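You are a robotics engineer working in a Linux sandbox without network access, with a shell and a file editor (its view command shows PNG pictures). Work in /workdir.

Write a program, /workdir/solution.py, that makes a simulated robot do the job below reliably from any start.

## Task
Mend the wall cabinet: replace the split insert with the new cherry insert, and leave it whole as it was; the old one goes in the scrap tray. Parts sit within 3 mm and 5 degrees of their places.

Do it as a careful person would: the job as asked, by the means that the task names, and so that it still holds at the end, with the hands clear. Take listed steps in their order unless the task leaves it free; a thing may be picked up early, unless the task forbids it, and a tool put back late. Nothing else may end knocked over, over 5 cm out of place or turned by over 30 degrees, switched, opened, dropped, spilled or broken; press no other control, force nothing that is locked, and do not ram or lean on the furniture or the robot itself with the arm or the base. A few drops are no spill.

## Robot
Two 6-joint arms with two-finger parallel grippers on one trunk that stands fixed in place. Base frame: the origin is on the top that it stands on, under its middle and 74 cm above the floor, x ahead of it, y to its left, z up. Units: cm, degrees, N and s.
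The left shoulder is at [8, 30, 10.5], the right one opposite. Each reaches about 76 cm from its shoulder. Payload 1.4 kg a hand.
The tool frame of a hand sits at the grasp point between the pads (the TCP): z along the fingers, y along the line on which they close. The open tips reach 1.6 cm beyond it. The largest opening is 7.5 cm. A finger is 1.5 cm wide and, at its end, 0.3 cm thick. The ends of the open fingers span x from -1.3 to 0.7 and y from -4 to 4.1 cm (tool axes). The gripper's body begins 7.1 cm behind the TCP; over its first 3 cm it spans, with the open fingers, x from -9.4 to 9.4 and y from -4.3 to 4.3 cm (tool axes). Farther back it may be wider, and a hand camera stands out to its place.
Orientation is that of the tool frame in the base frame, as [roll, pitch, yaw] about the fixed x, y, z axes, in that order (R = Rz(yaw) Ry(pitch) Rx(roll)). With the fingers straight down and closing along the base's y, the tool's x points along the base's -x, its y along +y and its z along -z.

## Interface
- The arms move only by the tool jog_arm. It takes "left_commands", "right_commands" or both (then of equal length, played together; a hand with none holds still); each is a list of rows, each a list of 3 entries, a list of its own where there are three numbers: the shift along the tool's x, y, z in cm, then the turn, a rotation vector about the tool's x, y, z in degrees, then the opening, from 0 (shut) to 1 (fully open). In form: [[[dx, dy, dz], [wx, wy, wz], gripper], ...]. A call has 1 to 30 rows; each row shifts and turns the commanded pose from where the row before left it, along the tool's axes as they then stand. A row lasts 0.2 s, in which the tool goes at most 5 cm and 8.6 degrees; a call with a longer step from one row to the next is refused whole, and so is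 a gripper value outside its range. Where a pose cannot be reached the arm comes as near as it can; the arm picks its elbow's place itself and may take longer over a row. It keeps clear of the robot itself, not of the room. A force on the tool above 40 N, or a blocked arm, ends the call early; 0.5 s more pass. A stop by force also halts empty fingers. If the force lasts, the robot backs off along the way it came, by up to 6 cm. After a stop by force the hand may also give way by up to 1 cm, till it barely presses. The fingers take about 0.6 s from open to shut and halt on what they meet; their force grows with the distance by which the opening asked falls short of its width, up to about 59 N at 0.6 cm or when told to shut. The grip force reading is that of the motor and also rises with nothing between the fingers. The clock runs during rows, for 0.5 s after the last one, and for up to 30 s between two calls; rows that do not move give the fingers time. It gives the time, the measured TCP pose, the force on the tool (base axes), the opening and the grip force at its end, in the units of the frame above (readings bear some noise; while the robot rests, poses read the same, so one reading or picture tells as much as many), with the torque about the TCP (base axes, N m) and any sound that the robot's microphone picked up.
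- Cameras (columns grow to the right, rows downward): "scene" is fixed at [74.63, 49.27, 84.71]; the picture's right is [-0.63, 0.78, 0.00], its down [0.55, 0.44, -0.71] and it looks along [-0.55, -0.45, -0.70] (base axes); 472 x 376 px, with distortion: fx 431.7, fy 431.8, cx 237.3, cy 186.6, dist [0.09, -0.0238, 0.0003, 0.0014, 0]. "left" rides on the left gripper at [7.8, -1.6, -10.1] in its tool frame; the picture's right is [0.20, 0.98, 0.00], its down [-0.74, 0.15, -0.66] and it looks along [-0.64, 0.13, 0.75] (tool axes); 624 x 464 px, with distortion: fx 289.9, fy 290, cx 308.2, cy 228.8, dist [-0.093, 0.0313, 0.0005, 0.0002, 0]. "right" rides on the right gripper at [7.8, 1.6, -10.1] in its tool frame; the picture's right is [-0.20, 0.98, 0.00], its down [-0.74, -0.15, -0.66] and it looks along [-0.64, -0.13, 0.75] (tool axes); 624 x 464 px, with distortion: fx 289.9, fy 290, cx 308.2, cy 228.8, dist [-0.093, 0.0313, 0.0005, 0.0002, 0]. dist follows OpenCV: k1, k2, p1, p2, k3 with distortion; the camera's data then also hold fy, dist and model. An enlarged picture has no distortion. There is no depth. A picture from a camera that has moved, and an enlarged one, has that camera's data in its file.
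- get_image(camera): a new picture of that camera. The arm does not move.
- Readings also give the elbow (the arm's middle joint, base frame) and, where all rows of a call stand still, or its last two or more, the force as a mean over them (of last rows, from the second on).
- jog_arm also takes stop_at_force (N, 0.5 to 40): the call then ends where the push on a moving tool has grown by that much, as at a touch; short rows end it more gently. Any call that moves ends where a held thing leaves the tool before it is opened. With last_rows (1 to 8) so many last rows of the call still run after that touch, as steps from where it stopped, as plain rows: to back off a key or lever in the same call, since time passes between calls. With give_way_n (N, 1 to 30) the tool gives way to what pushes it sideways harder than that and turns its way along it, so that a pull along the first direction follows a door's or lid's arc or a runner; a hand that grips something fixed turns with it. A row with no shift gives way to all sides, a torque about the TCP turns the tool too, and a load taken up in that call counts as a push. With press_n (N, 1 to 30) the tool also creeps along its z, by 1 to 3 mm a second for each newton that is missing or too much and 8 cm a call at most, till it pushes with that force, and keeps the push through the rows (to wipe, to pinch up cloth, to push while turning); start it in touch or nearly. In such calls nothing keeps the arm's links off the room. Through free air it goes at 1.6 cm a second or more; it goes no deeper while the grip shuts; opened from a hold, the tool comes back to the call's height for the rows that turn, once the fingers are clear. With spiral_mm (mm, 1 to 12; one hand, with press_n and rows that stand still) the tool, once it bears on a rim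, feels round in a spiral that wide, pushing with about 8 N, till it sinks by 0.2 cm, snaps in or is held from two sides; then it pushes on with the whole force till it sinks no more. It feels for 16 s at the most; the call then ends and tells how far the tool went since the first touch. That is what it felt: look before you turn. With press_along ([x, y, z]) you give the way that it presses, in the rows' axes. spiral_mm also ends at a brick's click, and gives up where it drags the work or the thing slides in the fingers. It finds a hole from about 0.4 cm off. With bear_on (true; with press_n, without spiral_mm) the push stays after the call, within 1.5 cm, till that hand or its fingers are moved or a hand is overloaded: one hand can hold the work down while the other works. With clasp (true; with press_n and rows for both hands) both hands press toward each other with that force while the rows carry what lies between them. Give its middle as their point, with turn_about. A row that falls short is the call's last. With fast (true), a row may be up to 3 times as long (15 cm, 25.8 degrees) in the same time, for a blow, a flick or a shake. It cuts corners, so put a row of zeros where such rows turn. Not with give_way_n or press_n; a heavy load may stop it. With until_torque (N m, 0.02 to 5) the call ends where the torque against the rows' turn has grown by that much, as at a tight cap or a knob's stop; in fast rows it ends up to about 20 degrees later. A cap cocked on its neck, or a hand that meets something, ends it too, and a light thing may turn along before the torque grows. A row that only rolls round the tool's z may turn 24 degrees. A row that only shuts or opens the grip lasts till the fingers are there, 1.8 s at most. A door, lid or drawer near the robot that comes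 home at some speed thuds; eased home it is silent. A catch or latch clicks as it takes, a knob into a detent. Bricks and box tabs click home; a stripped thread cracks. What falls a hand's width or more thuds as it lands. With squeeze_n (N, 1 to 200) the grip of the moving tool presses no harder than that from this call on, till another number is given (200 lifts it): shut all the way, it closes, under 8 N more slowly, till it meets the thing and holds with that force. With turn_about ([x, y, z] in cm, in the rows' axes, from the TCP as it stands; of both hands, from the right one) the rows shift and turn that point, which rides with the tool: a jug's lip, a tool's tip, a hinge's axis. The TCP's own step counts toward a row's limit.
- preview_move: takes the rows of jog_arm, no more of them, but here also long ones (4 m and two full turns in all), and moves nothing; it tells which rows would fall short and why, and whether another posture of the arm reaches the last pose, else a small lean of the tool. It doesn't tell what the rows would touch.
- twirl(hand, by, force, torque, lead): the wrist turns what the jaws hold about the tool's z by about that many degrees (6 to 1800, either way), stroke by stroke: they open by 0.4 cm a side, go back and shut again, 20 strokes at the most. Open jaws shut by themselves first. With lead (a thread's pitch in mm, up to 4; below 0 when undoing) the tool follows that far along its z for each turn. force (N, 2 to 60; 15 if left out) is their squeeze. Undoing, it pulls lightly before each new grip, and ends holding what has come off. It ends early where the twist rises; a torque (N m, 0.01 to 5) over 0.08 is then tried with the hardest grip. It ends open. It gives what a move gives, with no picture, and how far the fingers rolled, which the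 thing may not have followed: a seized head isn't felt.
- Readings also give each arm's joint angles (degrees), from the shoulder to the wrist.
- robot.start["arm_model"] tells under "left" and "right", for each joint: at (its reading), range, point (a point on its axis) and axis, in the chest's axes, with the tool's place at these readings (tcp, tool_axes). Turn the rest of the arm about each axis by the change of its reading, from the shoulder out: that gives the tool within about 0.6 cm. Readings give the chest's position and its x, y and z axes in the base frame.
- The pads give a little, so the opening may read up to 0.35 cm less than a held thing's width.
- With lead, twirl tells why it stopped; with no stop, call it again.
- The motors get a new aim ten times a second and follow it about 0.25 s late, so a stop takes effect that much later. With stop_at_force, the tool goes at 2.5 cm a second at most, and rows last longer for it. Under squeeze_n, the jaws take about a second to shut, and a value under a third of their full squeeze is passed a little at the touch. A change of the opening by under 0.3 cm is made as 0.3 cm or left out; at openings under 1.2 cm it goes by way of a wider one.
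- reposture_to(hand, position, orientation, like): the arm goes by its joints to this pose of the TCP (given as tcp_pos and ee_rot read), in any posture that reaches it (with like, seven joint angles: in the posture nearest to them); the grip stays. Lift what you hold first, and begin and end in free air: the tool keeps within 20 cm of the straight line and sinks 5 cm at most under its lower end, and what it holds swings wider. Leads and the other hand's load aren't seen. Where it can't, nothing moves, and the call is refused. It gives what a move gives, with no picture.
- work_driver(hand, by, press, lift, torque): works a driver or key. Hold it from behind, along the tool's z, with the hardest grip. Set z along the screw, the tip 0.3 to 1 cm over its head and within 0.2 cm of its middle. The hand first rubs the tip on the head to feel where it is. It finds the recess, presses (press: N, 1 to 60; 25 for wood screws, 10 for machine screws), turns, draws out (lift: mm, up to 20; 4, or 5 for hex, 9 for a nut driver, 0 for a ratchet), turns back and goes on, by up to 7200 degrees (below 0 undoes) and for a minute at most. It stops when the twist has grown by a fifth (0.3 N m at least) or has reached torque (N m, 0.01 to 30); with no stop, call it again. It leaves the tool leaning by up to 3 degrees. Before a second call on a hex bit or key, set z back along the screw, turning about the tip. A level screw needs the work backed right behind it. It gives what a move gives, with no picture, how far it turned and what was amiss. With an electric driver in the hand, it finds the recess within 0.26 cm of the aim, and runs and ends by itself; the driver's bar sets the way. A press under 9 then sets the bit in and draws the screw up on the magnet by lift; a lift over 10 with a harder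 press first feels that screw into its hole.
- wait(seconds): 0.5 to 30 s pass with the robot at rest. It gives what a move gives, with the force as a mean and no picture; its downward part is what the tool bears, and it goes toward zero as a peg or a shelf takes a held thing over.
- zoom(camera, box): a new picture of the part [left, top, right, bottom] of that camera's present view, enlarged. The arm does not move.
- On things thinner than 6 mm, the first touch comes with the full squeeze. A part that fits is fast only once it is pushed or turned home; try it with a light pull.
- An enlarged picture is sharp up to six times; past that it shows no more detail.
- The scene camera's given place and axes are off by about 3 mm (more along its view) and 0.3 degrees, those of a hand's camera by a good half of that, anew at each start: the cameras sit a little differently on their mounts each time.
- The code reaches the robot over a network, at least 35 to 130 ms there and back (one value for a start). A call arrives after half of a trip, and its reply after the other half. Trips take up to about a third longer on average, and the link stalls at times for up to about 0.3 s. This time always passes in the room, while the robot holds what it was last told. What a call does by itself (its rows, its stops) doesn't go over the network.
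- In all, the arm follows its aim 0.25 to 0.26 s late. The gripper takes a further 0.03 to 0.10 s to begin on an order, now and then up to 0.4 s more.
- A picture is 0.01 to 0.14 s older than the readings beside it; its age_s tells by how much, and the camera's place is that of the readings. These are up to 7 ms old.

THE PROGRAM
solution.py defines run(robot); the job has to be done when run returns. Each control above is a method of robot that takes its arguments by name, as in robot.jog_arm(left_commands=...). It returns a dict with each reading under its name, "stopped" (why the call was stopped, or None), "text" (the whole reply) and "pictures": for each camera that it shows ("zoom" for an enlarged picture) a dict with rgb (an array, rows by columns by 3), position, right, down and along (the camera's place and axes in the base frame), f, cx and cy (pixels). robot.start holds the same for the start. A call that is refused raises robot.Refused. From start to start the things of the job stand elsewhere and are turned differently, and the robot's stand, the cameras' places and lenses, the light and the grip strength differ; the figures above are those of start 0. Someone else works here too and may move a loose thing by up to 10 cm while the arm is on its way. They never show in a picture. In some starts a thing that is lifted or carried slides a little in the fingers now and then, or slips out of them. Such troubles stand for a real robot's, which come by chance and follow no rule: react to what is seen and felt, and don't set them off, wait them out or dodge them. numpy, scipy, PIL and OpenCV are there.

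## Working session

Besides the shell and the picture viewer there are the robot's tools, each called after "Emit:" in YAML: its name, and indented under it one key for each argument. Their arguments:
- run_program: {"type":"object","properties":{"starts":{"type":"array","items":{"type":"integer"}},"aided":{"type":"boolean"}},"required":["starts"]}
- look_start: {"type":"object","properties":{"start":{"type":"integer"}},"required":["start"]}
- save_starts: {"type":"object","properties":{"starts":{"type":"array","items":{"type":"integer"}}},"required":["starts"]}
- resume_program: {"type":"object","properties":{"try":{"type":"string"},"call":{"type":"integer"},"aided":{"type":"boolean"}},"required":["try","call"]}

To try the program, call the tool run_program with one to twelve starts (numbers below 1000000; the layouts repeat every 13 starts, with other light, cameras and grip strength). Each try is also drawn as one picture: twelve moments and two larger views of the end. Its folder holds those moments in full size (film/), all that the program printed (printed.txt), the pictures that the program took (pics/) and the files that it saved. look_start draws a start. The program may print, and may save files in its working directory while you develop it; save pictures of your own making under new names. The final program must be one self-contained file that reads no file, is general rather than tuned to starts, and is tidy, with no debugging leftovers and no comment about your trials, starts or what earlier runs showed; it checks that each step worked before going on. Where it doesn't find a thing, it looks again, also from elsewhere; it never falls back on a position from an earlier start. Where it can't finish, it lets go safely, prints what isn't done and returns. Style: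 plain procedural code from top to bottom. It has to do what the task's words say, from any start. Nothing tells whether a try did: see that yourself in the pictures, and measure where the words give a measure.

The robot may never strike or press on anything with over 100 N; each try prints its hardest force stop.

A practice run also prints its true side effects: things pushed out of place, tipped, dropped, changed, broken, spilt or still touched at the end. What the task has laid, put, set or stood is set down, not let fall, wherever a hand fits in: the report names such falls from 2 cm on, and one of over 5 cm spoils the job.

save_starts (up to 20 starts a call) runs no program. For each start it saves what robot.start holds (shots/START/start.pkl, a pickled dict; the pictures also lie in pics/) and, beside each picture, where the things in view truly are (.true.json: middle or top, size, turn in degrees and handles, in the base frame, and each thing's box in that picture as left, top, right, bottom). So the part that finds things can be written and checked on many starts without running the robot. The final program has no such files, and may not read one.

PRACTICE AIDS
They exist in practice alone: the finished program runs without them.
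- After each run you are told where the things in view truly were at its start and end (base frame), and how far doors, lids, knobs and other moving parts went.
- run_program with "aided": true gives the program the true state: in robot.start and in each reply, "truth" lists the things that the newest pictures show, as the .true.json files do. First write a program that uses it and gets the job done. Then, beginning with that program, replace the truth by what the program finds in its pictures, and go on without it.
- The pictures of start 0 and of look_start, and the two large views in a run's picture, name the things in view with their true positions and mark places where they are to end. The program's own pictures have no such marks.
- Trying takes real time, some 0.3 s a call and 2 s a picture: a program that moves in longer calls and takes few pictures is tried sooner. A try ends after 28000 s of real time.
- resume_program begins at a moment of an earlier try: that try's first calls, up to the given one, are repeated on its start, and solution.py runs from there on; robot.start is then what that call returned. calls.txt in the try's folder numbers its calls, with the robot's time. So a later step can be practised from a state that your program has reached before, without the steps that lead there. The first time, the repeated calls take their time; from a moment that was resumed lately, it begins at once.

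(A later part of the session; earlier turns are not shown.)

```bash
cd /workdir && cat src/b_motion.py
```

```text
# ---------------------------------------------------------------- moving

def other(hand):
    return "right" if hand == "left" else "left"


def call(w, name, **args):
    try:
        reply = getattr(w["robot"], name)(**args)
    except w["robot"].Refused as refusal:
        raise Setback("%s was refused: %s" % (name, refusal))
    if "left_tcp_pos" in reply:
        w["now"] = reply
    return reply


def reading(w, hand):
    """The tool's pose as the motors read it."""
    R = Rotation.from_euler("xyz", w["now"][hand + "_ee_rot"], degrees=True).as_matrix()
    return pose(w["now"][hand + "_tcp_pos"], R)


def angles(w, hand):
    return np.array(w["now"][hand + "_joint angles"], float)[JOINTS]


def tool(w, hand):
    """The tool's pose with the arm's known errors allowed for."""
    q = angles(w, hand)
    return chain(w["arm"][hand], q)[0][0] @ inv(chain(w["ideal"][hand], q)[0][0]) @ reading(w, hand)


def gap(w, hand):
    return w["now"][hand + "_finger_gap"]


def follow(w, hand, path, step=3.0, turn=6.0, rest=0, **options):
    """Leads the commanded pose along the path, and tells whether the arm could keep to it."""
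    rows, aim = [], w["aim"][hand]
    for T in path:
        d = untwist(inv(aim) @ T)
        count = max(1, int(np.ceil(max(norm(d[:3]) / step, norm(d[3:]) / turn))))
        stations = [between(aim, T, k / count) for k in range(count + 1)]
        rows += [untwist(inv(A) @ B) for A, B in zip(stations, stations[1:])]
        aim = T
    rows = [[v[:3].tolist(), v[3:].tolist(), w["grip"][hand]] for v in rows + [np.zeros(6)] * rest]
    for k in range(0, len(rows), 30):
        reply = call(w, "jog_arm", **{hand + "_commands": rows[k:k + 30]}, **options)
        short = "out of reach" in reply["text"]
        w["aim"][hand] = reading(w, hand) if reply["stopped"] or short else aim
        if len(riders(w, hand)) > 1 and gap(w, hand) < 0.15:
            raise Lost("the %s hand lost its hold" % hand)
        if reply["stopped"]:
            raise Setback("the %s arm was stopped" % hand)
        if short:
            return False
    return True


def lead(w, hand, Q, step, turn):
    """Leads the arm through rows of joint angles, with the command as far ahead of it as it is now."""
    ideal = w["ideal"][hand]
    now, aimed = solve(ideal, np.array([reading(w, hand), w["aim"][hand]]), angles(w, hand))[0]
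    return follow(w, hand, chain(ideal, Q + aimed - now)[0], step, turn, 1)


def glide(w, hand, goals, step=2.0, turn=5.0):
    """Moves the tool in straight lines through these poses."""
    start, path = tool(w, hand), []
    for A, B in zip([start] + goals, goals):
        d = untwist(inv(A) @ B)
        count = int(np.ceil(max(norm(d[:3]) / step, norm(d[3:]) / turn, 1)))
        path += [between(A, B, (k + 1) / count) for k in range(count)]
    Q, margin = solve(w["arm"][hand], np.array(path), angles(w, hand))
    kept = margin.min() > -3 and lead(w, hand, Q, step * 1.2, turn * 1.2)
    if not kept and norm(tool(w, hand)[:3, 3] - goals[-1][:3, 3]) > 0.6:
        raise Setback("the %s arm cannot reach that far" % hand)


def settle(w, hand, goal, near=0.1, tries=3):
    """Corrects the command until the tool, which sags and sticks, has come to this pose."""
    for _ in range(tries):
        d = untwist(inv(tool(w, hand)) @ goal)
        if norm(d[:3]) < near and norm(d[3:]) < 4 * near:
            break
        follow(w, hand, [w["aim"][hand] @ twist(0.8 * d)], rest=1)


def set_grip(w, hand, opening, **options):
    w["grip"][hand] = float(np.clip(opening / 7.5, 0, 1))
    follow(w, hand, [], rest=2, **options)


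def box_distance(P, T, box):
    d = np.abs((P - apply(T, box.mean(0))) @ T[:3, :3]) - (box[1] - box[0]) / 2
    x, y, z = np.moveaxis(d, -1, 0)
    return np.sqrt((np.maximum(d, 0) ** 2) @ np.ones(3)) + np.minimum(np.maximum(np.maximum(x, y), z), 0)


def load_points(w, hand):
    """Points all round what the hand holds, in the tool's frame."""
    held = [apply(thing["at"], SHAPES[thing["kind"]]["hull"]) for thing in w["things"].values() if thing["on"] == hand]
    return np.vstack(held + [np.zeros((0, 3))])


def balls(w, hand, Q):
    """Balls that cover the arm and, after them, what it holds."""
    M, r, T = arm_balls(w["arm"][hand], Q, gap(w, hand))
    P = load_points(w, hand)
    return np.concatenate([M, placed(T, P)], 1), np.r_[r, np.zeros(len(P))]


def surroundings(w, hand):
    return obstacles(w), balls(w, other(hand), angles(w, other(hand)))


def clearance(w, hand, Q, around=None):
    """Least distance of the arm and its load from the table, the things and the other arm, for rows of joint angles."""
    boxes, (N, s) = around or surroundings(w, hand)
    M, r = balls(w, hand, Q)
    d = np.minimum(M[..., 2], (cdist(M.reshape(-1, 3), N[0]) - s - 1.0).min(1).reshape(M.shape[:2]))
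    for T, box in boxes:
        d = np.minimum(d, box_distance(M, T, box))
    load = r == 0
    if load.any():
        links = (norm(M[:, load, None] - M[:, None, r >= 4], axis=-1) - r[r >= 4]).min(2)
        foot = norm((M[:, load] - w["arm"][hand]["point"][0])[..., :2], axis=-1)
        d[:, load] = np.min([d[:, load], links, np.maximum(foot - 8, M[:, load, 2] - 15)], axis=0)
    return (d - r).min(1)


def route(w, hand, goal, keep):
    """Rows of joint angles that lead to the goal and keep that far from whatever is in the way, if there are any."""
    arm, rng = w["arm"][hand], w["chance"]
    ends = np.array([angles(w, hand), goal])
    around = surroundings(w, hand)
    tight, slack = clearance(w, hand, ends, around), min(2, leeway(arm, ends).min() - 1)

    def free(Q):
        need = (tight - 0.3 + 0.08 * np.abs(Q[:, None] - ends).max(2)).min(1)
        return (leeway(arm, Q) > slack) & (clearance(w, hand, Q, around) >= np.minimum(keep, need))

    def line(a, b):
        return np.linspace(a, b, int(np.abs(b - a).max() / 2.5) + 2)[1:]

    if free(line(*ends)).all():
        return line(*ends)
    t = np.clip(rng.uniform(-0.2, 1.2, (1200, 1)) + 0.25 * rng.normal(size=(1200, 6)), 0, 1)
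    nodes = ends[0] + t * (ends[1] - ends[0])
    lifts = twists(rng.uniform((-6, -6, 0, 0, 0, 0), (6, 6, 22, 0, 0, 0), (400, 6)))
    nodes[::3] = solve(arm, lifts @ chain(arm, nodes[::3])[0], nodes[::3])[0]
    nodes += rng.normal(size=(1200, 6)) * rng.uniform(2, 30, (1200, 1)) * (np.arange(1200)[:, None] % 3 > 0)
    nodes = np.r_[ends, nodes[free(nodes)][:350]]
    length = norm((nodes[:, None] - nodes) * [1, 1, 1, 1, 0.7, 0.5], axis=2)
    length, checked = 8 + length + length ** 2 / 300, set()
    while len(checked) < 1200:
        before = dijkstra(length, indices=1, return_predecessors=True)[1]
        if before[0] < 0:
            break
        legs = [(0, before[0])]
        while legs[-1][1] != 1:
            legs.append((legs[-1][1], before[legs[-1][1]]))
        for a, b in set(legs) - checked:
            checked.add((a, b))
            if not free(line(nodes[a], nodes[b])).all():
                length[a, b] = length[b, a] = 0
                length[[a, b]] *= 1.05
                length[:, [a, b]] *= 1.05
        if all(length[a, b] for a, b in legs):
            return np.vstack([line(nodes[a], nodes[b]) for a, b in legs])
    return None


def travel(w, hand, goal):
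    """Takes the hand to these joint angles, the slower the narrower the way is."""
    for keep in (3.0, 2.5, 2.0, 1.6, 1.2):
        Q, step = route(w, hand, goal, keep), keep * (0.83 if len(riders(w, hand)) > 1 else 1.33)
        if Q is not None and (lead(w, hand, Q, step, 2 * step) or np.abs(angles(w, hand) - goal).max() < 3):
            return
    raise Setback("no free way for the %s arm" % hand)


def go(w, hand, T):
    """Takes the hand to this pose, round whatever is in the way."""
    Q, margin = solve(w["arm"][hand], T)
    if margin[0] < -1:
        raise Setback("the %s arm cannot reach that far" % hand)
    travel(w, hand, Q[0])
    settle(w, hand, T, 0.2, 2)


def close_clearance(w, hand, Q, opening, solids):
    """Least distance of the fingers from the table and these solids; the rest of the arm counts as nearer."""
    M, r, T = arm_balls(w["arm"][hand], Q, opening, fingers=False)
    F = np.vstack([np.linspace(finger[i], finger[j], 7) for finger in hand_hulls(opening)[:2]
                   for i, j in ((0, 4), (1, 9), (2, 5), (3, 5), (1, 7))])
    M = np.concatenate([M, placed(T, F)], 1)
    d = np.min([M[..., 2]] + [box_distance(M, A, b) for A, boxes in solids for b in boxes], axis=0)
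    return (d - np.r_[r + 0.7, np.zeros(len(F))]).min(1)


def screened(P, lens, M, r):
    """For rows of lens places or of balls: the share of the points that the balls hide."""
    D = (lens[:, None] - P)[:, :, None]
    V = M[:, None] - P[:, None]
    t = ((V * D).sum(3) / (D * D).sum(3)).clip(0, 1)
    return (norm(V - t[..., None] * D, axis=3) < r).any(2).mean(1)


def view_posture(w, hand, points, toward, distance, planned=None):
    """A free posture in which the hand's camera shows the points, as nearly as it can from the wanted side.

    It leaves room for the postures planned for the other arm, and the scene camera its view.
    """
    arm, mate, rng = w["arm"][hand], other(hand), np.random.default_rng(1)
    lens = prepare(w["lens"][hand], w["mount"][hand], 7.5 * w["grip"][hand])
    room = cv2.distanceTransform(lens["free"].astype(np.uint8), cv2.DIST_L2, 3)
    N, s, _ = arm_balls(w["arm"][mate], angles(w, mate) if planned is None else planned, 3.5)
    boxes, (present, sizes) = surroundings(w, hand)
    around = boxes, (np.vstack([present[0], *N])[None], np.r_[sizes, np.tile(s + 1, len(N))])
    low, high = arm["range"][:, 0] + 6, arm["range"][:, 1] - 6
    low[[0, 4]], high[[0, 4]] = (-90, 15), (110, 165)
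    Q = rng.uniform(low, high, (30000, 6))
    for spread in (12, 8, 5, 3, 0):
        T = chain(arm, Q)[0] @ w["mount"][hand]
        P = (points - T[:, None, :3, 3]) @ T[:, :3, :3]
        col, row = np.moveaxis(project(lens, P).clip(0, np.array(room.shape[::-1]) - 1).astype(int), -1, 0)
        sight = T[:, :3, 3] - points.mean(0)
        far = norm(sight, axis=1)
        cost = 8 * (1 - (P[..., 2] > 3) * np.minimum(room[row, col] / 25, 1)).mean(1) + 2 * np.abs(np.log(far / distance))
        cost += np.degrees(np.arccos((sight @ unit(toward) / far).clip(-1, 1))) / 25
        cost += norm(Q - angles(w, hand), axis=1) / 500
        k = np.argsort(cost)[:5000]
        cost[k] += np.maximum(0, 5 - leeway(arm, Q[k]))
        k = k[np.argsort(cost[k])[:1000]]
        Q, cost = Q[k], cost[k] + 2 * screened(points, T[k, :3, 3], N[:1], s)
        cost += 2 * np.maximum(0, 4.0 - clearance(w, hand, Q, around))
        cost += screened(points, w["scene"][0][None, :3, 3], *arm_balls(arm, Q, 3.5)[:2])
        best = Q[np.argsort(cost)[:60]]
        Q = np.r_[best, np.clip(np.repeat(best, 100, 0) + spread * rng.normal(size=(6000, 6)), low, high)]
    return best[0]


def face(w, hand, T, points, side, rise, distance, planned=None):
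    """Points the hand's camera at these points of a frame, from so many degrees to its own side and above."""
    toward = (T @ flat(0, 0, side * w["arm"][hand]["side"]))[:3, :3] @ rot((0, -rise, 0))[:, 0]
    travel(w, hand, view_posture(w, hand, apply(T, points), toward, distance, planned))


def camera_pose(picture):
    R = np.c_[picture["right"], picture["down"], picture["along"]]
    return pose(picture["position"], Rotation.from_matrix(R).as_matrix())


def begin(robot):
    w = {"robot": robot, "now": robot.start, "lens": robot.start["pictures"], "grip": {hand: 1.0 for hand in HANDS}}
    w["ideal"] = {hand: arm_model(robot.start, hand) for hand in HANDS}
    w["arm"] = dict(w["ideal"])
    w["errors"] = {hand: (0 * ARM_SPREAD, np.diag(ARM_SPREAD ** 2)) for hand in HANDS}
    w["sightings"] = {hand: [] for hand in HANDS}
    w["scene"] = (camera_pose(robot.start["pictures"]["scene"]), np.diag([0.3, 0.3, 0.5, 0.3, 0.3, 0.3]) ** 2)
    w["things"], w["chance"] = {}, np.random.default_rng(0)
    w["unseen"] = [box(10, 30, -20, 20, 0, 26), box(16, 38, -50, 50, 0, 8)]
    w["aim"] = {hand: reading(w, hand) for hand in HANDS}
    w["mount"] = {hand: inv(reading(w, hand)) @ camera_pose(robot.start["pictures"][hand]) for hand in HANDS}
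    return w
```

```bash
cd /workdir && cat src/c_vision.py
```

```text
# ---------------------------------------------------------------- seeing

def box(x0, x1, y0, y1, z0, z1):
    return np.array([[min(x0, x1), min(y0, y1), z0], [max(x0, x1), max(y0, y1), z1]], float)


def corners(b):
    return np.array([(x, y, z) for x in b[:, 0] for y in b[:, 1] for z in b[:, 2]])


def inside(P, boxes):
    return ((P[:, None] > boxes[:, 0]) & (P[:, None] < boxes[:, 1])).all(2).any(1)


def shape(boxes, spacing=0.45):
    """Boxes joined to one body, with points and directions along the creases of its surface."""
    boxes, axes = np.array(boxes), np.eye(3)
    rows = []
    for b in boxes:
        for a, i, j in ((0, 1, 2), (1, 0, 2), (2, 0, 1)):
            length = b[1, a] - b[0, a]
            along = np.arange(np.ceil(b[0, a] / spacing + 0.3), b[1, a] / spacing - 0.3) * spacing
            along = along if length > 2 * spacing else [b[0, a] + length / 2]
            for u in b[:, i]:
                for v in b[:, j]:
                    P = np.outer(along, axes[a]) + u * axes[i] + v * axes[j]
                    quarters = np.array([s * axes[i] + t * axes[j] for s in (-1, 1) for t in (-1, 1)])
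                    solid = np.array([inside(P + 0.02 * c, boxes) for c in quarters]).T
                    crease = solid.sum(1) % 2 == 1
                    out = -(solid @ quarters)
                    rows.append(np.c_[P, np.tile(axes[a], (len(P), 1)), out, solid.sum(1) == 1][crease])
    rows = np.unique(np.vstack(rows).round(3), axis=0)
    bounds = np.array([boxes.min((0, 1)), boxes.max((0, 1))])
    hull = np.stack(np.meshgrid(*[np.linspace(a, b, int((b - a) / 5) + 2) for a, b in bounds.T]), -1).reshape(-1, 3)
    return {"boxes": boxes, "bounds": bounds, "hull": hull, "points": rows[:, :3], "along": rows[:, 3:6], "out": rows[:, 6:9], "convex": rows[:, 9] > 0}


def prepare(picture, mount=None, opening=0.0):
    """A picture freed of distortion, with a mask of what the hand's own fingers leave free."""
    rgb, f, c = picture["rgb"], picture["f"], np.array([picture["cx"], picture["cy"]])
    free = np.ones(rgb.shape[:2], np.uint8)
    if np.any(picture.get("dist", 0)):
        pad = 30 if picture["dist"][0] < 0 else 0
        K = np.array([[f, 0, c[0]], [0, picture.get("fy", f), c[1]], [0, 0, 1]])
        c = c + pad
        maps = cv2.initUndistortRectifyMap(K, np.array(picture["dist"], float), None,
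                                           np.array([[f, 0, c[0]], [0, f, c[1]], [0, 0, 1]]),
                                           (rgb.shape[1] + 2 * pad, rgb.shape[0] + 2 * pad), cv2.CV_32FC1)
        rgb = cv2.remap(rgb, *maps, cv2.INTER_CUBIC, borderMode=cv2.BORDER_REPLICATE)
        free = cv2.remap(free, *maps, cv2.INTER_NEAREST)
    view = {"rgb": rgb, "f": f, "c": c}
    if mount is not None:
        for part in hand_hulls(opening):
            outline = cv2.convexHull(project(view, apply(inv(mount), part)).astype(np.int32))
            cv2.fillConvexPoly(free, outline, 0)
    view["free"] = cv2.erode(free, np.ones((7, 7), np.uint8), borderValue=0) > 0
    view["tone"] = cv2.GaussianBlur(np.log(rgb.astype(np.float32) + 25), (0, 0), 0.7)
    return view


def hand_hulls(opening):
    """Corners of the two fingers and of the gripper's body, in the tool's frame."""
    g = opening / 2
    finger = np.array([(0.3, 0, 1.7), (-1.3, 0, 1.7), (0.3, 0.35, 1.7), (-1.3, 0.35, 1.7), (0.7, 0, -5.0),
                       (0.7, 2.3, -4.6), (0.7, 2.3, -6.8), (0.7, 0, -6.8), (-9.4, 0, -6.8), (-9.4, 0, -5.2)])
    body = np.array([(x, y, z) for x in (0.7, -9) for y in (-4.8, 4.8) for z in (-6.0, -9.5)])
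    return [(finger + (0, g, 0)) * (1, s, 1) for s in (-1, 1)] + [body]


def project(view, P):
    return view["c"] + view["f"] * P[..., :2] / np.maximum(P[..., 2:], 0.3)


def hidden(P, lens, solids, balls):
    """Which points are cut off from the lens by the placed boxes or by the balls."""
    cut = np.zeros(len(P), bool)
    for T, boxes in solids:
        A = apply(inv(T), P)
        D = apply(inv(T), lens) - A
        D = np.where(np.abs(D) < 1e-9, 1e-9, D)[:, None]
        t0, t1 = (boxes[:, 0] - A[:, None]) / D, (boxes[:, 1] - A[:, None]) / D
        cut |= (np.maximum(np.minimum(t0, t1).max(2), 0) < np.minimum(np.maximum(t0, t1).min(2), 1)).any(1)
    if balls is not None:
        D = lens - P
        V = balls[0] - P[:, None]
        t = np.clip(np.einsum("nkj,nj->nk", V, D) / (D * D).sum(1)[:, None], 0, 1)
        cut |= (norm(V - t[..., None] * D[:, None], axis=2) < balls[1]).any(1)
    return cut


def in_view(view, uv):
    col, row = np.round(uv[..., 0]).astype(int), np.round(uv[..., 1]).astype(int)
    rows, cols = view["free"].shape
    return (col >= 0) & (col < cols) & (row >= 0) & (row < rows) & view["free"][row.clip(0, rows - 1), col.clip(0, cols - 1)]


def visible(view, camera, T, body, solids):
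    """Indices of the body's crease points that the view shows."""
    P = apply(inv(camera) @ T, body["points"])
    k = np.flatnonzero((P[:, 2] > 2) & in_view(view, project(view, P)))
    lifted = apply(T, body["points"][k] + 0.02 * body["out"][k])
    return k[~hidden(lifted, camera[:3, 3], solids, view.get("balls"))]


def outline(view, M, points, along):
    """Points in the camera's frame and in the picture, their edges' normals there, and the edges' foreshortening."""
    P = apply(M, points)
    uv = project(view, P)
    d = project(view, P + 0.01 * along @ M[:3, :3].T) - uv
    length = norm(d, axis=1) + 1e-9
    return P, uv, np.c_[-d[:, 1], d[:, 0]] / length[:, None], 100 * length


def edge_offsets(view, uv, normal, reach):
    """How far along its normal the likeliest edge of the picture lies from each point, and its strength."""
    s = np.arange(-np.ceil(reach) - 1.5, np.ceil(reach) + 1.6, 0.5)
    tangent = np.c_[normal[:, 1], -normal[:, 0]]
    profile = 0
    for t in (-2, -1, 0, 1, 2):
        grid = ((uv + t * tangent)[:, None] + s[None, :, None] * normal[:, None]).astype(np.float32)
        profile = profile + cv2.remap(view["tone"], grid[..., 0], grid[..., 1], cv2.INTER_CUBIC,
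                                      borderMode=cv2.BORDER_REPLICATE) / 5
    g = norm(profile[:, 2:] - profile[:, :-2], axis=2)
    s = s[2:-2]
    peak = (g[:, 1:-1] >= g[:, :-2]) & (g[:, 1:-1] > g[:, 2:])
    merit = peak * g[:, 1:-1] / (g[:, 1:-1] + 0.12) * np.exp(-0.5 * (s / (0.6 * reach)) ** 2)
    k, n = merit.argmax(1), np.arange(len(uv))
    a, b, c = g[n, k], g[n, k + 1], g[n, k + 2]
    return s[k] + 0.25 * np.clip((a - c) / (a - 2 * b + c - 1e-9), -1, 1), b * peak[n, k]


def edge_maps(view, blur):
    """Edge strength of the picture for twelve directions, softened by blur pixels."""
    if ("maps", blur) not in view:
        gx, gy = (cv2.Sobel(view["tone"], cv2.CV_32F, 1 - k, k) / 8 for k in (0, 1))
        maps = []
        for a in np.radians(np.arange(12) * 15):
            across = norm(gx * np.cos(a) + gy * np.sin(a), axis=2)
            lengthwise = norm(gy * np.cos(a) - gx * np.sin(a), axis=2)
            g = np.maximum(across - 2 * lengthwise - 0.01, 0).astype(np.float32)
            g = g / (g + 0.06)
            size = int(blur) * 2 + 1
            g = cv2.dilate(cv2.GaussianBlur(g, (0, 0), 0.8), cv2.getStructuringElement(cv2.MORPH_ELLIPSE, (size, size)))
            maps.append((255 * cv2.GaussianBlur(g, (0, 0), 0.5 + blur / 2)).astype(np.uint8))
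        view["maps", blur] = np.array(maps)
    return view["maps", blur]


def match(view, M, points, along, blur):
    """For each of many poses in the camera's frame: the mean edge strength under the points."""
    maps, scores = edge_maps(view, blur), []
    both = np.r_[points, points + 0.05 * along].T.astype(np.float32)
    for k in range(0, len(M), 500):
        part = M[k:k + 500].astype(np.float32)
        uv = project(view, (part[:, :3, :3] @ both + part[:, :3, 3:]).transpose(0, 2, 1))
        uv, d = uv[:, :len(points)], uv[:, len(points):] - uv[:, :len(points)]
        turn = np.round(np.arctan2(d[..., 0], -d[..., 1]) * (12 / np.pi)).astype(int) % 12
        col = np.round(uv[..., 0]).astype(int).clip(0, maps.shape[2] - 1)
        row = np.round(uv[..., 1]).astype(int).clip(0, maps.shape[1] - 1)
        scores.append(np.where(in_view(view, uv), maps[turn, row, col] / 255, 0.1).mean(1))
    return np.concatenate(scores)


def adjust(poses, views, bodies, links, reaches=(6, 4, 3, 2, 2, 1.5)):
    """Fits the poses of cameras and bodies to the edges in the views.

    A link (a, b, Z, spread) says that b lies at Z in a's frame, or in the base frame where a is None.
    Gives the poses, their covariances and, for each view and body, the points seen and the share that fit.
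    """
    poses = dict(poses)
    at = {name: slice(6 * k, 6 * k + 6) for k, name in enumerate(poses)}
    size = 6 * len(poses)
    for reach in reaches:
        solids = [(poses[name], body["boxes"]) for name, body in bodies.items()]
        found, support = [], {}
        for number, view in enumerate(views):
            camera = poses[view["camera"]]
            for name, body in bodies.items():
                k = visible(view, camera, poses[name], body, solids)
                support[number, name] = (0, 0.0)
                if len(k) > 3:
                    P, uv, normal, scale = outline(view, inv(camera) @ poses[name], body["points"][k], body["along"][k])
                    offset, strength = edge_offsets(view, uv, normal, reach * view.get("wide", 1.0))
                    worth = np.minimum(0.45 * scale / 4, 1.5) * np.where(body["convex"][k], 1.0, 0.4)
                    weight = worth * strength ** 2 / (strength ** 2 + 0.06 ** 2)
                    found.append((view, name, body["points"][k], uv + offset[:, None] * normal, normal, weight))
                    near = np.abs(offset) < 1.0 * view.get("wide", 1.0)
                    support[number, name] = (worth.sum(), (weight * near).sum() / worth.sum())
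        for _ in range(3):
            H, g = np.zeros((size, size)), np.zeros(size)
            for view, name, points, target, normal, weight in found:
                M = inv(poses[view["camera"]]) @ poses[name]
                P = apply(M, points)
                r = ((project(view, P) - target) * normal).sum(1)
                G = np.c_[normal, -(normal * P[:, :2]).sum(1) / P[:, 2]] * (view["f"] / P[:, 2:])
                J = np.zeros((len(P), size))
                J[:, at[view["camera"]]] = -np.c_[G, np.radians(np.cross(P, G))]
                J[:, at[name]] = np.c_[G @ M[:3, :3], np.radians(np.cross(points, G @ M[:3, :3]))]
                wide = view.get("wide", 1.0)
                W = weight / (1 + (r / (0.3 * reach * wide)) ** 2) ** 2 / (1.2 * wide) ** 2
                H += J.T @ (J * W[:, None])
                g += J.T @ (W * r)
            for a, b, Z, spread in links:
                root = np.diag(1 / np.array(spread, float)) if np.ndim(spread) == 1 else inv(np.linalg.cholesky(spread))
                M = poses[b] if a is None else inv(poses[a]) @ poses[b]
                J = np.zeros((6, size))
                J[:, at[b]] = root
                if a is not None:
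                    J[:, at[a]] = -root @ carry(M)
                H += J.T @ J
                g += J.T @ root @ untwist(inv(Z) @ M)
            d = -np.linalg.solve(H, g)
            poses = {name: T @ twist(d[at[name]]) for name, T in poses.items()}
    C = inv(H)
    return poses, {(a, b): C[at[a], at[b]] for a in poses for b in poses}, support


def carry(M):
    """Turns a small twist of a frame into the twist of a frame that rides at M in it."""
    R = M[:3, :3].T
    A = np.zeros((6, 6))
    A[:3, :3] = A[3:, 3:] = R
    A[:3, 3:] = np.radians(R @ np.cross(np.eye(3), M[:3, 3]).T)
    return A


def draw(rng, spread, count):
    """Random twists with that spread (sizes or a covariance), the null twist first."""
    root = np.diag(spread) if np.ndim(spread) == 1 else np.linalg.cholesky(spread)
    V = rng.normal(size=(count, 6)) @ root.T
    V[0] = 0
    return V


def search(score, spread, blurs=(8, 4, 2, 1), count=4000, keep=3):
    """The few distinct twists within about that spread that score best, refined from coarse to fine."""
    rng = np.random.default_rng(2)
    V, scale = draw(rng, spread, count), 0.3
    for blur in blurs:
        V = V[np.argsort(-score(V, blur))]
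        heads = V[:60] if blur != blurs[-1] else V[:1]
        if blur != blurs[-1]:
            V = np.r_[heads, np.repeat(heads, 30, 0) + scale * draw(rng, spread, 30 * len(heads))]
            scale *= 0.55
    root = np.diag(spread) if np.ndim(spread) == 1 else np.linalg.cholesky(spread)
    best = []
    for v in V[:300]:
        if len(best) < keep and all(norm(np.linalg.solve(root, v - u)) > 0.5 for u in best):
            best.append(v)
    return best


def thin(k, most=220):
    return k[np.random.default_rng(3).permutation(len(k))[:most]]
```

```bash
cd /workdir && cat src/d_world.py
```

```text
# ---------------------------------------------------------------- the things and where they are

def mirrored(*boxes):
    return [box(*b[:, 0], *(s * b[:, 1]), *b[:, 2]) for b in boxes for s in (-1, 1)]


# The carcass's frame lies on the table under its middle: x toward the panelled side, y along it, z up.
SHAPES = {
    "carcass": shape([
        box(-6, 6, -16, 16, 0, 1.35), box(-4.6, 3.4, -0.5, 0.5, 1.35, 10.6), box(-4.6, 3.4, 0.5, 13.8, 7, 7.95),
        *mirrored(box(-5.4, 3.95, 14.1, 15.4, 1.35, 20.48), box(3.95, 5.6, 14.75, 15.4, 1.35, 20.48),
                  box(1.65, 2.15, 14.55, 15.05, 20.48, 21.25), box(-3.55, -3.05, 14.55, 15.05, 20.48, 21.25)),
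        box(4, 5.2, -14.6, 14.6, 1.35, 3.7), box(4, 5.2, -1.3, 1.3, 3.7, 9.45), box(4.4, 4.8, -12.3, 12.3, 3.7, 9.45),
        box(4, 4.35, -11.8, 11.8, 9.45, 12.3), box(4.85, 5.2, -11.8, 11.8, 9.45, 12.3),
        box(4.35, 4.85, -11.8, 11.8, 9.45, 11.7)]),
    "stile": shape([box(-0.6, -0.25, -1.4, 1.4, 0, 14.4), box(0.25, 0.6, -1.4, 1.4, 0, 14.4),
                    box(-0.25, 0.25, -0.8, 1.4, 0, 14.4), box(-0.2, 0.2, -0.66, 0.74, 14.4, 15.5)]),
    "muntin": shape([box(-0.6, -0.25, -1.3, 1.3, 0, 5.8), box(0.25, 0.6, -1.3, 1.3, 0, 5.8),
                     box(-0.25, 0.25, -0.7, 0.7, 0, 5.8), box(-0.2, 0.2, -0.7, 0.7, 5.8, 6.9)], 0.3),
    "board": shape([box(-6, 6, -16, 16, 0, 1.2), box(4, 5.2, -11, 11, 1.2, 3.8)]),
    "rail": shape([box(-0.6, 0.6, -14.6, 14.6, 0, 3)]),
    "insert": shape([box(-0.2, 0.2, -5.75, 5.75, 0, 6.9)]),
    "rack": shape([box(-8.5, 8.5, -6.5, 6.5, 0, 0.3), *mirrored(box(-8.5, 8.5, 5.85, 6.5, 0.3, 1.5)),
                   *[box(a, b, -5.85, 5.85, 0.3, 1.5)
                     for a, b in ((-8.5, -7.78), (-7.22, -2.78), (-2.22, 2.22), (2.78, 7.22), (7.78, 8.5))]]),
    "tray": shape([box(-4.5, 4.5, -7.25, 7.25, 0, 0.4), *mirrored(box(-4.75, 4.75, 7.2, 7.5, 0.4, 2.2)),
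                   box(-4.75, -4.45, -7.2, 7.2, 0.4, 2.2), box(4.45, 4.75, -7.2, 7.2, 0.4, 2.2)]),
}
SEATS = {"board": pose((0, 0, 20.5)), "rail": pose((4.6, 0, 18.1)), "muntin": pose((4.6, 0, 12.3)),
         "left stile": flat(4.6, 13.2, 0, 3.7), "right stile": flat(4.6, -13.2, 180, 3.7),
         "left insert": pose((4.6, 6.55, 11.7)), "right insert": pose((4.6, -6.55, 11.7))}
PLAY = {"stile": (0.03, 0.03, 0.005, 0.2, 0.3, 1.5), "muntin": (0.03, 0.03, 0.005, 0.5, 0.5, 1.5)}
SEATED = np.array([0.03, 0.03, 0.02, 0.1, 0.1, 0.1])
STILL = np.array([0.1, 0.1, 0.005, 0.01, 0.01, 0.4])
RESTING = np.array([0.1, 0.1, 0.05, 0.1, 0.1, 0.4])
NUDGED = np.array([0.3, 0.3, 0.005, 0.01, 0.01, 1.0])
SLID = np.array([0.15, 0.6, 0.7, 4.0, 0.8, 0.8])
SWUNG = np.array([0.15, 1.8, 1.5, 12.0, 0.8, 0.8])
LEANING = np.array([0.08, 0.1, 0.02, 0.2, 5.0, 0.7])
GRIPPED = np.array([0.1, 0.1, 0.1, 0.4, 0.4, 0.4])
HAND_PLAY = np.array([0.08, 0.08, 0.08, 0.2, 0.2, 0.2])


def note(w, name, on, T, spread):
    """Keeps in mind that a thing lies at T on another, in a hand, or on the bench (None), within that spread."""
    w["things"][name] = {"on": on, "at": T, "spread": np.array(spread, float), "kind": name.split()[-1]}


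def doubt(w, name, spread):
    w["things"][name]["spread"] = np.array(spread, float)


def body_of(w, name):
    return SHAPES[w["things"][name]["kind"]]


def place_of(w, name):
    if name in HANDS:
        return tool(w, name)
    thing = w["things"][name]
    return thing["at"] if thing["on"] is None else place_of(w, thing["on"]) @ thing["at"]


def riders(w, name):
    """This thing or hand, and all that it carries."""
    return [name] + [n for child, thing in w["things"].items() if thing["on"] == name for n in riders(w, child)]


def eye(w, camera):
    return w["scene"][0] if camera == "scene" else tool(w, camera) @ w["mount"][camera]


def take(w, camera, around=None):
    """A view of this camera; an enlarged one if points are given that it should hold."""
    mount = w["mount"].get(camera)
    if around is None:
        picture = call(w, "get_image", camera=camera)["pictures"][camera]
    else:
        lens = w["lens"][camera]
        K = np.array([[lens["f"], 0, lens["cx"]], [0, lens["fy"], lens["cy"]], [0, 0, 1]])
        P = apply(inv(eye(w, camera)), around)
        uv = cv2.projectPoints(P, np.zeros(3), np.zeros(3), K, np.array(lens["dist"], float))[0][:, 0]
        size = np.array(lens["rgb"].shape[1::-1])
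        low, high = (uv.min(0) - 4).clip(0, size - 40), (uv.max(0) + 4).clip(40, size)
        picture = call(w, "zoom", camera=camera, box=[int(v) for v in (*low, *high)])["pictures"]["zoom"]
    view = prepare(picture, mount, gap(w, camera) if camera in HANDS else 0)
    balls = [arm_balls(w["arm"][hand], angles(w, hand), gap(w, hand)) for hand in HANDS if hand != camera]
    view["balls"] = (np.vstack([b[0][0] for b in balls]), np.concatenate([b[1] for b in balls]))
    view["camera"] = camera
    if around is not None:
        view["wide"] = max(1.0, view["f"] / P[:, 2].mean() / 20)
    return view


def sure(thing):
    return thing["spread"][:3].max() < 0.11


def interpret(w, views):
    """Fits all cameras and things to the views: the doubtful ones are sought first."""
    things = w["things"]
    bodies = {name: SHAPES[thing["kind"]] for name, thing in things.items()}
    links, spreads = [], {}
    poses = {name: place_of(w, name) for name in things}
    for hand in HANDS:
        poses[hand] = tool(w, hand) @ w["mount"][hand]
        J = sensitivity(w["ideal"][hand], w["errors"][hand][0], angles(w, hand), w["mount"][hand])[1][0]
        spreads[hand] = J @ w["errors"][hand][1] @ J.T + np.diag(HAND_PLAY ** 2)
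    poses["scene"], spreads["scene"] = w["scene"]
    links += [(None, camera, poses[camera], spread) for camera, spread in spreads.items()]
    for name, thing in things.items():
        seen_from = inv(w["mount"][thing["on"]]) if thing["on"] in HANDS else np.eye(4)
        links.append((thing["on"], name, seen_from @ thing["at"], thing["spread"]))

    def moved(poses, name, v):
        D = poses[name] @ twist(v) @ inv(poses[name])
        return {n: D @ T if n in riders(w, name) else T for n, T in poses.items()}

    def options(poses, name, spread, unknown):
        """The likeliest twists of one camera or thing, with what rides on it, against all that is known."""
        solids = [(poses[n], body["boxes"]) for n, body in bodies.items()]
        group, jobs = riders(w, name), []
        for view in views:
            carried = view["camera"] in group
            names = [n for n in bodies if (n in group) != carried and (n in group or n not in unknown)]
            if names and view["camera"] not in unknown and view.get("wide", 1) < 1.3:
                shown = [(inv(poses[name]) @ poses[n], bodies[n], visible(view, poses[view["camera"]], poses[n], bodies[n], solids))
                         for n in names]
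                P = np.vstack([apply(T, body["points"][k]) for T, body, k in shown])
                D = np.vstack([body["along"][k] @ T[:3, :3].T for T, body, k in shown])
                k = thin(np.arange(len(P)))
                if len(k) > 8:
                    jobs.append((view, inv(poses[view["camera"]]) @ poses[name], P[k], D[k], carried))
        if not jobs:
            return [np.zeros(6)]

        def score(V, blur):
            return sum(len(P) * match(view, M @ (inv(twists(V)) if carried else twists(V)), P, D, blur)
                       for view, M, P, D, carried in jobs) / sum(len(job[2]) for job in jobs)

        sizes = spread if np.ndim(spread) == 1 else np.sqrt(np.diag(spread))
        pixels = 12 * sizes[:3].max() + 4 * sizes[3:].max()
        blurs = [b for b in (8, 4, 2, 1) if b < max(pixels / 2, 3)]
        return search(score, 1.3 * spread if np.ndim(spread) == 1 else 1.7 * spread, blurs, int(np.clip(12 * pixels ** 2, 500, 12000)))

    cameras = [view["camera"] for view in views]
    doubtful = [(name, things[name]["spread"]) for name in things if not sure(things[name]) and name == "carcass"]
    doubtful += [(c, spreads[c]) for c in spreads if c in cameras and (c in HANDS or spreads[c][0, 0] > 0.01)]
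    doubtful += [(name, things[name]["spread"]) for name in things if not sure(things[name]) and name != "carcass"]
    guesses, unknown = [poses], {name for name, _ in doubtful}
    for name, spread in doubtful:
        unknown.discard(name)
        first, *others = options(guesses[0], name, spread, unknown)
        others = others[:1] + ([np.zeros(6)] if name in things and norm(first / spread) > 1 else [])
        guesses = [moved(g, name, first) for g in guesses] + [moved(guesses[0], name, v) for v in others]

    def merit(fit):
        strays = [untwist(inv(Z) @ (inv(fit[0][a]) if a else np.eye(4)) @ fit[0][b]) / spread
                  for a, b, Z, spread in links if b in things and not sure(things[b])]
        return sum(count * (share - 0.5) for count, share in fit[2].values()) - 1.5 * np.sum(np.square(strays))

    best = max((adjust(guess, views, bodies, links, (4, 3, 2)) for guess in guesses), key=merit)
    return (*adjust(best[0], views, bodies, links, (2, 1.5, 1.5)), spreads)


def tally(support, views, names, camera=None):
    """How many points of these things were in view, and the share of them that fit."""
    rows = [v for (number, name), v in support.items() if name in names and camera in (None, views[number]["camera"])]
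    count = sum(n for n, _ in rows)
    return count, sum(n * share for n, share in rows) / max(count, 1e-9)


def learn(w, views, fit=None):
    """Takes from the views where the things are and how the arms are bent."""
    poses, C, support, spreads = fit or interpret(w, views)
    things = w["things"]
    fixed = [name for name, thing in things.items() if thing["on"] not in HANDS]
    for hand in HANDS:
        count, share = tally(support, views, fixed, hand)
        if count > 40 and share > 0.42:
            gain, axes = np.linalg.eigh(inv(C[hand, hand]) - inv(spreads[hand]))
            q = angles(w, hand)
            rides = inv(chain(w["ideal"][hand], q)[0][0]) @ reading(w, hand) @ w["mount"][hand]
            w["sightings"][hand].append((q, rides, poses[hand], axes / gain.clip(0.01) @ axes.T))
            w["errors"][hand] = calibrate(w["ideal"][hand], w["errors"][hand][0], w["sightings"][hand][-40:])
            w["arm"][hand] = bent(w["ideal"][hand], w["errors"][hand][0])
    if tally(support, views, fixed, "scene")[1] > 0.42:
        w["scene"] = (poses["scene"], C["scene", "scene"] + np.diag([0.005] * 6) ** 2)
    for name, thing in things.items():
        count, share = tally(support, views, [name])
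        if count > 15 and share > 0.3:
            on = thing["on"]
            base = np.eye(4) if on is None else tool(w, on) if on in HANDS else poses[on]
            thing["at"] = inv(base) @ poses[name]
    w["views"], w["last"] = views, poses
    w["fit"] = {name: tally(support, views, [name]) for name in things}


def seen(w, *names):
    """How many points of these things the last look showed, and the share of them that fit."""
    count = sum(w["fit"][name][0] for name in names)
    return count, sum(np.prod(w["fit"][name]) for name in names) / max(count, 1e-9)


def edge_score(w, name, T):
    """The mean edge strength, in the last look, along a thing that is supposed to lie at T."""
    body = body_of(w, name)
    solids = [(T if n == name else w["last"][n], body_of(w, n)["boxes"]) for n in w["things"]]
    total, count = 2.0, 10
    for view in w["views"]:
        camera = w["last"][view["camera"]]
        k = visible(view, camera, T, body, solids)
        if len(k):
            total += len(k) * match(view, (inv(camera) @ T)[None], body["points"][k], body["along"][k], 1)[0]
            count += len(k)
    return total / count


def span(w, name, margin=0.0):
    """The corners of a box round a thing."""
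    return apply(place_of(w, name), corners(body_of(w, name)["bounds"] + [[-margin], [margin]]))


def solids_of(w, *but):
    return [(place_of(w, name), body_of(w, name)["boxes"]) for name in w["things"] if name not in but]


def obstacles(w):
    """What stands on the bench, the trunk, and the parts of the room that the cameras have not made out."""
    carried = riders(w, "left") + riders(w, "right")
    found = [(place_of(w, name), body_of(w, name)["bounds"]) for name in w["things"] if name not in carried]
    room = [box(-8, 2, -4, 4, 0, 80), box(-60, -6, -90, 90, 0, 32), box(12, 36, -90, 90, 0, 1.5)]
    return found + [(pose(), b) for b in room + mirrored(box(38, 100, 42, 120, 0, 17)) + w["unseen"]]
```

```bash
cd /workdir && cat src/e_find.py
```

```text
# ---------------------------------------------------------------- finding

def bare(w, view, names):
    """The view without what the arms and these things cover."""
    free, back = view["free"].astype(np.uint8), inv(eye(w, view["camera"]))
    for name in names:
        uv = project(view, apply(back @ place_of(w, name), body_of(w, name)["hull"]))
        cv2.fillConvexPoly(free, cv2.convexHull(uv.clip(-9000, 9000).astype(np.int32)), 0)
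    P = apply(back, view["balls"][0])
    for uv, depth, r in zip(project(view, P), P[:, 2], view["balls"][1]):
        if depth > r:
            cv2.circle(free, tuple(int(v) for v in uv), int(0.85 * view["f"] * r / depth), 0, -1)
    return {"camera": view["camera"], "f": view["f"], "c": view["c"], "tone": view["tone"], "free": free > 0}


def sweep(w, views, name, low, high, turns, rest=np.eye(4), keep=3):
    """The likeliest places of a thing, with what rides on it, in that part of the bench and at those turns."""
    group = riders(w, name)
    parts = [(inv(place_of(w, name)) @ place_of(w, n), body_of(w, n)) for n in group]
    P, D, out = (np.vstack([(body[key] @ T[:3, :3].T + (key == "points") * T[:3, 3])[body["convex"]] for T, body in parts])
                 for key in ("points", "along", "out"))
    k = thin(np.arange(len(P)), 700)
    P, D, out = P[k], D[k], out[k]
    views = [(bare(w, view, [n for n in w["things"] if n not in group]), eye(w, view["camera"])) for view in views]
    solids, shown = [(T, body["boxes"]) for T, body in parts], {}

    def score(T, V, reach, most):
        total = np.zeros(len(V))
        for view, camera in views:
            lens = apply(inv(T), camera[:3, 3])
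            key = tuple(np.round(3 * unit(lens)))
            if key not in shown:
                shown[key] = np.flatnonzero(~hidden(P + 0.02 * out, lens, solids, None))
            blur = min((1, 2, 4, 8), key=lambda b: abs(np.log(b * norm(lens) / (reach * view["f"]))))
            k = shown[key][:most]
            total += match(view, inv(camera) @ shifted(pose(), T[:3, 3] * (1, 1, 0)) @ twists(V) @ shifted(T, -T[:3, 3] * (1, 1, 0)), P[k], D[k], blur)
        return total

    def steps(shift, turn):
        return np.array([(x, y, 0, 0, 0, a) for x in shift for y in shift for a in turn])

    found, V = [], steps(np.linspace(-6.75, 6.75, 10), [0])
    for x, y in np.mgrid[low[0] + 7:high[0] + 7:15, low[1] + 7:high[1] + 7:15].reshape(2, -1).T:
        for turn in turns:
            scores = score(flat(x, y, turn) @ rest, V, 1.0, 90)
            found += [(scores[k], x + V[k, 0], y + V[k, 1], turn) for k in np.argsort(-scores)[:3]]
    for reach, count, most in ((0.5, 80, 150), (0.25, 15, 400), (0.12, 6, 400)):
        V, finer = steps(reach * np.arange(-2, 3), 3 * reach * np.arange(-2, 3)), []
        for _, x, y, turn in sorted(found, reverse=True)[:count]:
            scores = score(flat(x, y, turn) @ rest, V, reach, most)
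            finer.append((scores.max(), *((x, y, turn) + V[scores.argmax(), [0, 1, 5]])))
        found = []
        for row in sorted(finer, reverse=True):
            if all(norm(np.subtract(row, better)[1:] / (1, 1, 4)) > 1.2 for better in found):
                found.append(row)
    return [(s, flat(x, y, turn) @ rest) for s, x, y, turn in found[:keep]]


def seek(w, views, name, low, high, turns, rests=(np.eye(4),), least=0.48):
    """Looks for a thing in that part of the bench, notes its place, and tells whether it was found."""
    before, trials = w["things"][name], []
    guesses = [guess for rest in rests for guess in sweep(w, views, name, low, high, turns, rest)]
    guesses.sort(key=lambda guess: -guess[0])
    for score, T in guesses[:3]:
        if score > guesses[0][0] - 0.06:
            note(w, name, None, T, NUDGED)
            fit = interpret(w, views)
            count, share = tally(fit[2], views, riders(w, name))
            trials.append((share * min(count / 40, 1), fit))
    share, fit = max(trials, key=lambda trial: trial[0])
    w["things"][name] = before
    if share > least:
        note(w, name, None, fit[0][name], STILL)
        learn(w, views, fit)
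    return share > least


def colours(w, view, P, *but):
    """The view's tones at these points, and which of them nothing known hides."""
    camera = w["last"][view["camera"]]
    local = apply(inv(camera), P)
    uv = project(view, local)
    shown = (local[:, 2] > 2) & in_view(view, uv)
    shown[shown] = ~hidden(P[shown], camera[:3, 3], solids_of(w, *but), view["balls"])
    col, row = uv.round().clip(0, np.array(view["free"].shape[::-1]) - 1).astype(int).T
    return view["tone"][row, col], shown


def crack_depths(w, views, name):
    """For each view that shows an insert's face: how much darker than the rest its darkest streak is."""
    P = np.mgrid[0.25:1, -4.2:4.2:0.1, 1.3:5.2:0.1].reshape(3, -1).T
    faces = [colours(w, view, apply(place_of(w, name), P * (side, 1, 1))) for view in views for side in (-1, 1)]
    return [np.diff(np.percentile(tones[shown, 0], (2, 50)))[0] for tones, shown in faces if shown.mean() > 0.7]


BENCH = np.mgrid[-10:60, -80:81, 0:1].transpose(1, 2, 3, 0)[:, :, 0].astype(float)


def map_bench(w, views):
    """Adds to the map of bare bench, which has a cell for each square centimetre."""
    for view in views:
        tones, shown = colours(w, view, BENCH.reshape(-1, 3))
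        tones, shown = tones.reshape(BENCH.shape), shown.reshape(BENCH.shape[:2])
        near = shown & (BENCH[..., 0] < 30) & (BENCH[..., 0] > 0) & (np.abs(BENCH[..., 1]) < 50)
        if near.sum() > 300:
            d = tones - np.median(tones[near], axis=0)
            plain = shown & (norm(d - d.mean(2, keepdims=True), axis=2) < 0.16) & (np.abs(d.mean(2)) < 0.6)
            labels = cv2.connectedComponents(plain.astype(np.uint8), connectivity=4)[1]
            joined = np.bincount(labels[near & plain], minlength=labels.max() + 1) > 30
            w["bare"] = w.get("bare", False) | (joined[labels] & plain)


def find_cabinet(w):
    note(w, "carcass", None, flat(20, 0, 0), NUDGED)
    for name, T in SEATS.items():
        note(w, name, "carcass", T, PLAY.get(name.split()[-1], SEATED))
    middle = corners(box(10, 30, -18, 18, 0, 24))
    for rise in (None, 55, 35):
        for hand in HANDS if rise else ():
            face(w, hand, pose(), middle, 75, rise, 48)
        views = [take(w, "scene"), take(w, "scene", corners(box(8, 32, -25, 25, 0, 25)))]
        if seek(w, views, "carcass", (4, -30), (32, 30), np.arange(-60, 61, 5)):
            return
    raise Trouble("the cabinet was not found")


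def study_cabinet(w):
    """Looks at the cabinet with both hands, which shows how the arms are bent; gives the split insert's name."""
    front, depths = corners(box(-6, 6, -16, 16, 8, 22)), {"left insert": [], "right insert": []}
    for station in ((30, 25, 36), (80, 40, 35), (20, 10, 28), (55, 30, 32), (10, 20, 30)):
        for hand in HANDS:
            face(w, hand, place_of(w, "carcass"), front, *station)
        views = [take(w, "left"), take(w, "right"), take(w, "scene", span(w, "carcass", 3))]
        observe(w, "carcass", views)
        w["unseen"] = w["unseen"][-1:]
        for name in depths:
            depths[name] += crack_depths(w, views, name)
        if min(len(found) for found in (*depths.values(), *w["sightings"].values())) >= 2:
            (low, _), (high, split) = sorted((np.median(found), name) for name, found in depths.items())
            if high > 0.12 + 1.5 * low:
                return split
    raise Trouble("the split insert was not made out")


def find_supplies(w):
    """Finds the rack and the scrap tray, and maps the bare bench."""
    missing = ["rack", "tray"]
    for side, rise, middle in ((30, 65, 38), (60, 45, 30), (0, 50, 45), (0, 70, 20)):
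        for hand in HANDS:
            y = middle * w["arm"][hand]["side"]
            face(w, hand, flat(22, y, 0), corners(box(-14, 14, -20, 20, 0, 0)), side, rise, 42)
        views = [take(w, camera) for camera in ("left", "right", "scene")]
        observe(w, "carcass", views)
        for name in list(missing):
            note(w, name, None, pose(), NUDGED)
            if seek(w, views, name, (2, -60), (45, 60), np.arange(-90, 90, 6)):
                missing.remove(name)
            else:
                del w["things"][name]
        map_bench(w, views)
        if not missing:
            return
    raise Trouble("the %s was not found" % missing[0])


def find_new_insert(w, hand):
    """Looks at the rack from aslant and tries each of its slots; the insert may lean in it."""
    room = corners(box(-9, 9, -7, 7, 0, 7.5))
    for side, rise in ((35, 40), (0, 50), (-35, 40), (140, 55)):
        face(w, hand, place_of(w, "rack"), room, side, rise, 30)
        views = [take(w, hand), take(w, "scene", apply(place_of(w, "rack"), 1.4 * room))]
        observe(w, "rack", views)
        trials = []
        for x in (-7.5, -2.5, 2.5, 7.5):
            note(w, "new insert", "rack", pose((x, 0, 0.3)), LEANING)
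            fit = interpret(w, views)
            count, share = tally(fit[2], views, ["new insert"])
            trials.append((share * min(count / 60, 1), fit))
        (second, _), (best, fit) = sorted(trials, key=lambda trial: trial[0])[-2:]
        if best > max(0.45, second + 0.1):
            learn(w, views, fit)
            doubt(w, "new insert", GRIPPED)
            w["unseen"] = []
            return
        del w["things"]["new insert"]
    raise Trouble("the new insert was not found")


def base_of(w, name):
    """The thing that carries this one and itself stands on the bench or is held."""
    on = w["things"][name]["on"]
    return name if on is None or on in HANDS else base_of(w, on)


def observe(w, name, views):
    """Learns from the views; where this thing does not fit them well, it is sought round about."""
    base, fit = base_of(w, name), interpret(w, views)
    count, share = tally(fit[2], views, riders(w, base))
    if count > 20 and share < 0.6 and w["things"][base]["on"] is None:
        T = place_of(w, base)
        rest = inv(flat(*T[:2, 3], heading(T))) @ T
        if seek(w, views + [take(w, "scene")], base, T[:2, 3] - 15, T[:2, 3] + 15, heading(T) + np.arange(-45, 46, 5),
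                [rest], max(share + 0.08, 0.48)):
            return
        if share < 0.3:
            raise Lost("the %s is not where it was" % base)
    learn(w, views, fit)


def make_out(w, name):
    """Where the last look fits this part badly, seeks it farther round in that look; tells whether it fits then."""
    for spread in (SLID, SWUNG):
        count, share = seen(w, name)
        if count > 30 and share < 0.62:
            doubt(w, name, spread)
            fit = interpret(w, w["views"])
            if tally(fit[2], w["views"], [name])[1] > share + 0.05:
                learn(w, w["views"], fit)
    doubt(w, name, GRIPPED)
    return seen(w, name)[0] < 30 or seen(w, name)[1] > 0.42
```

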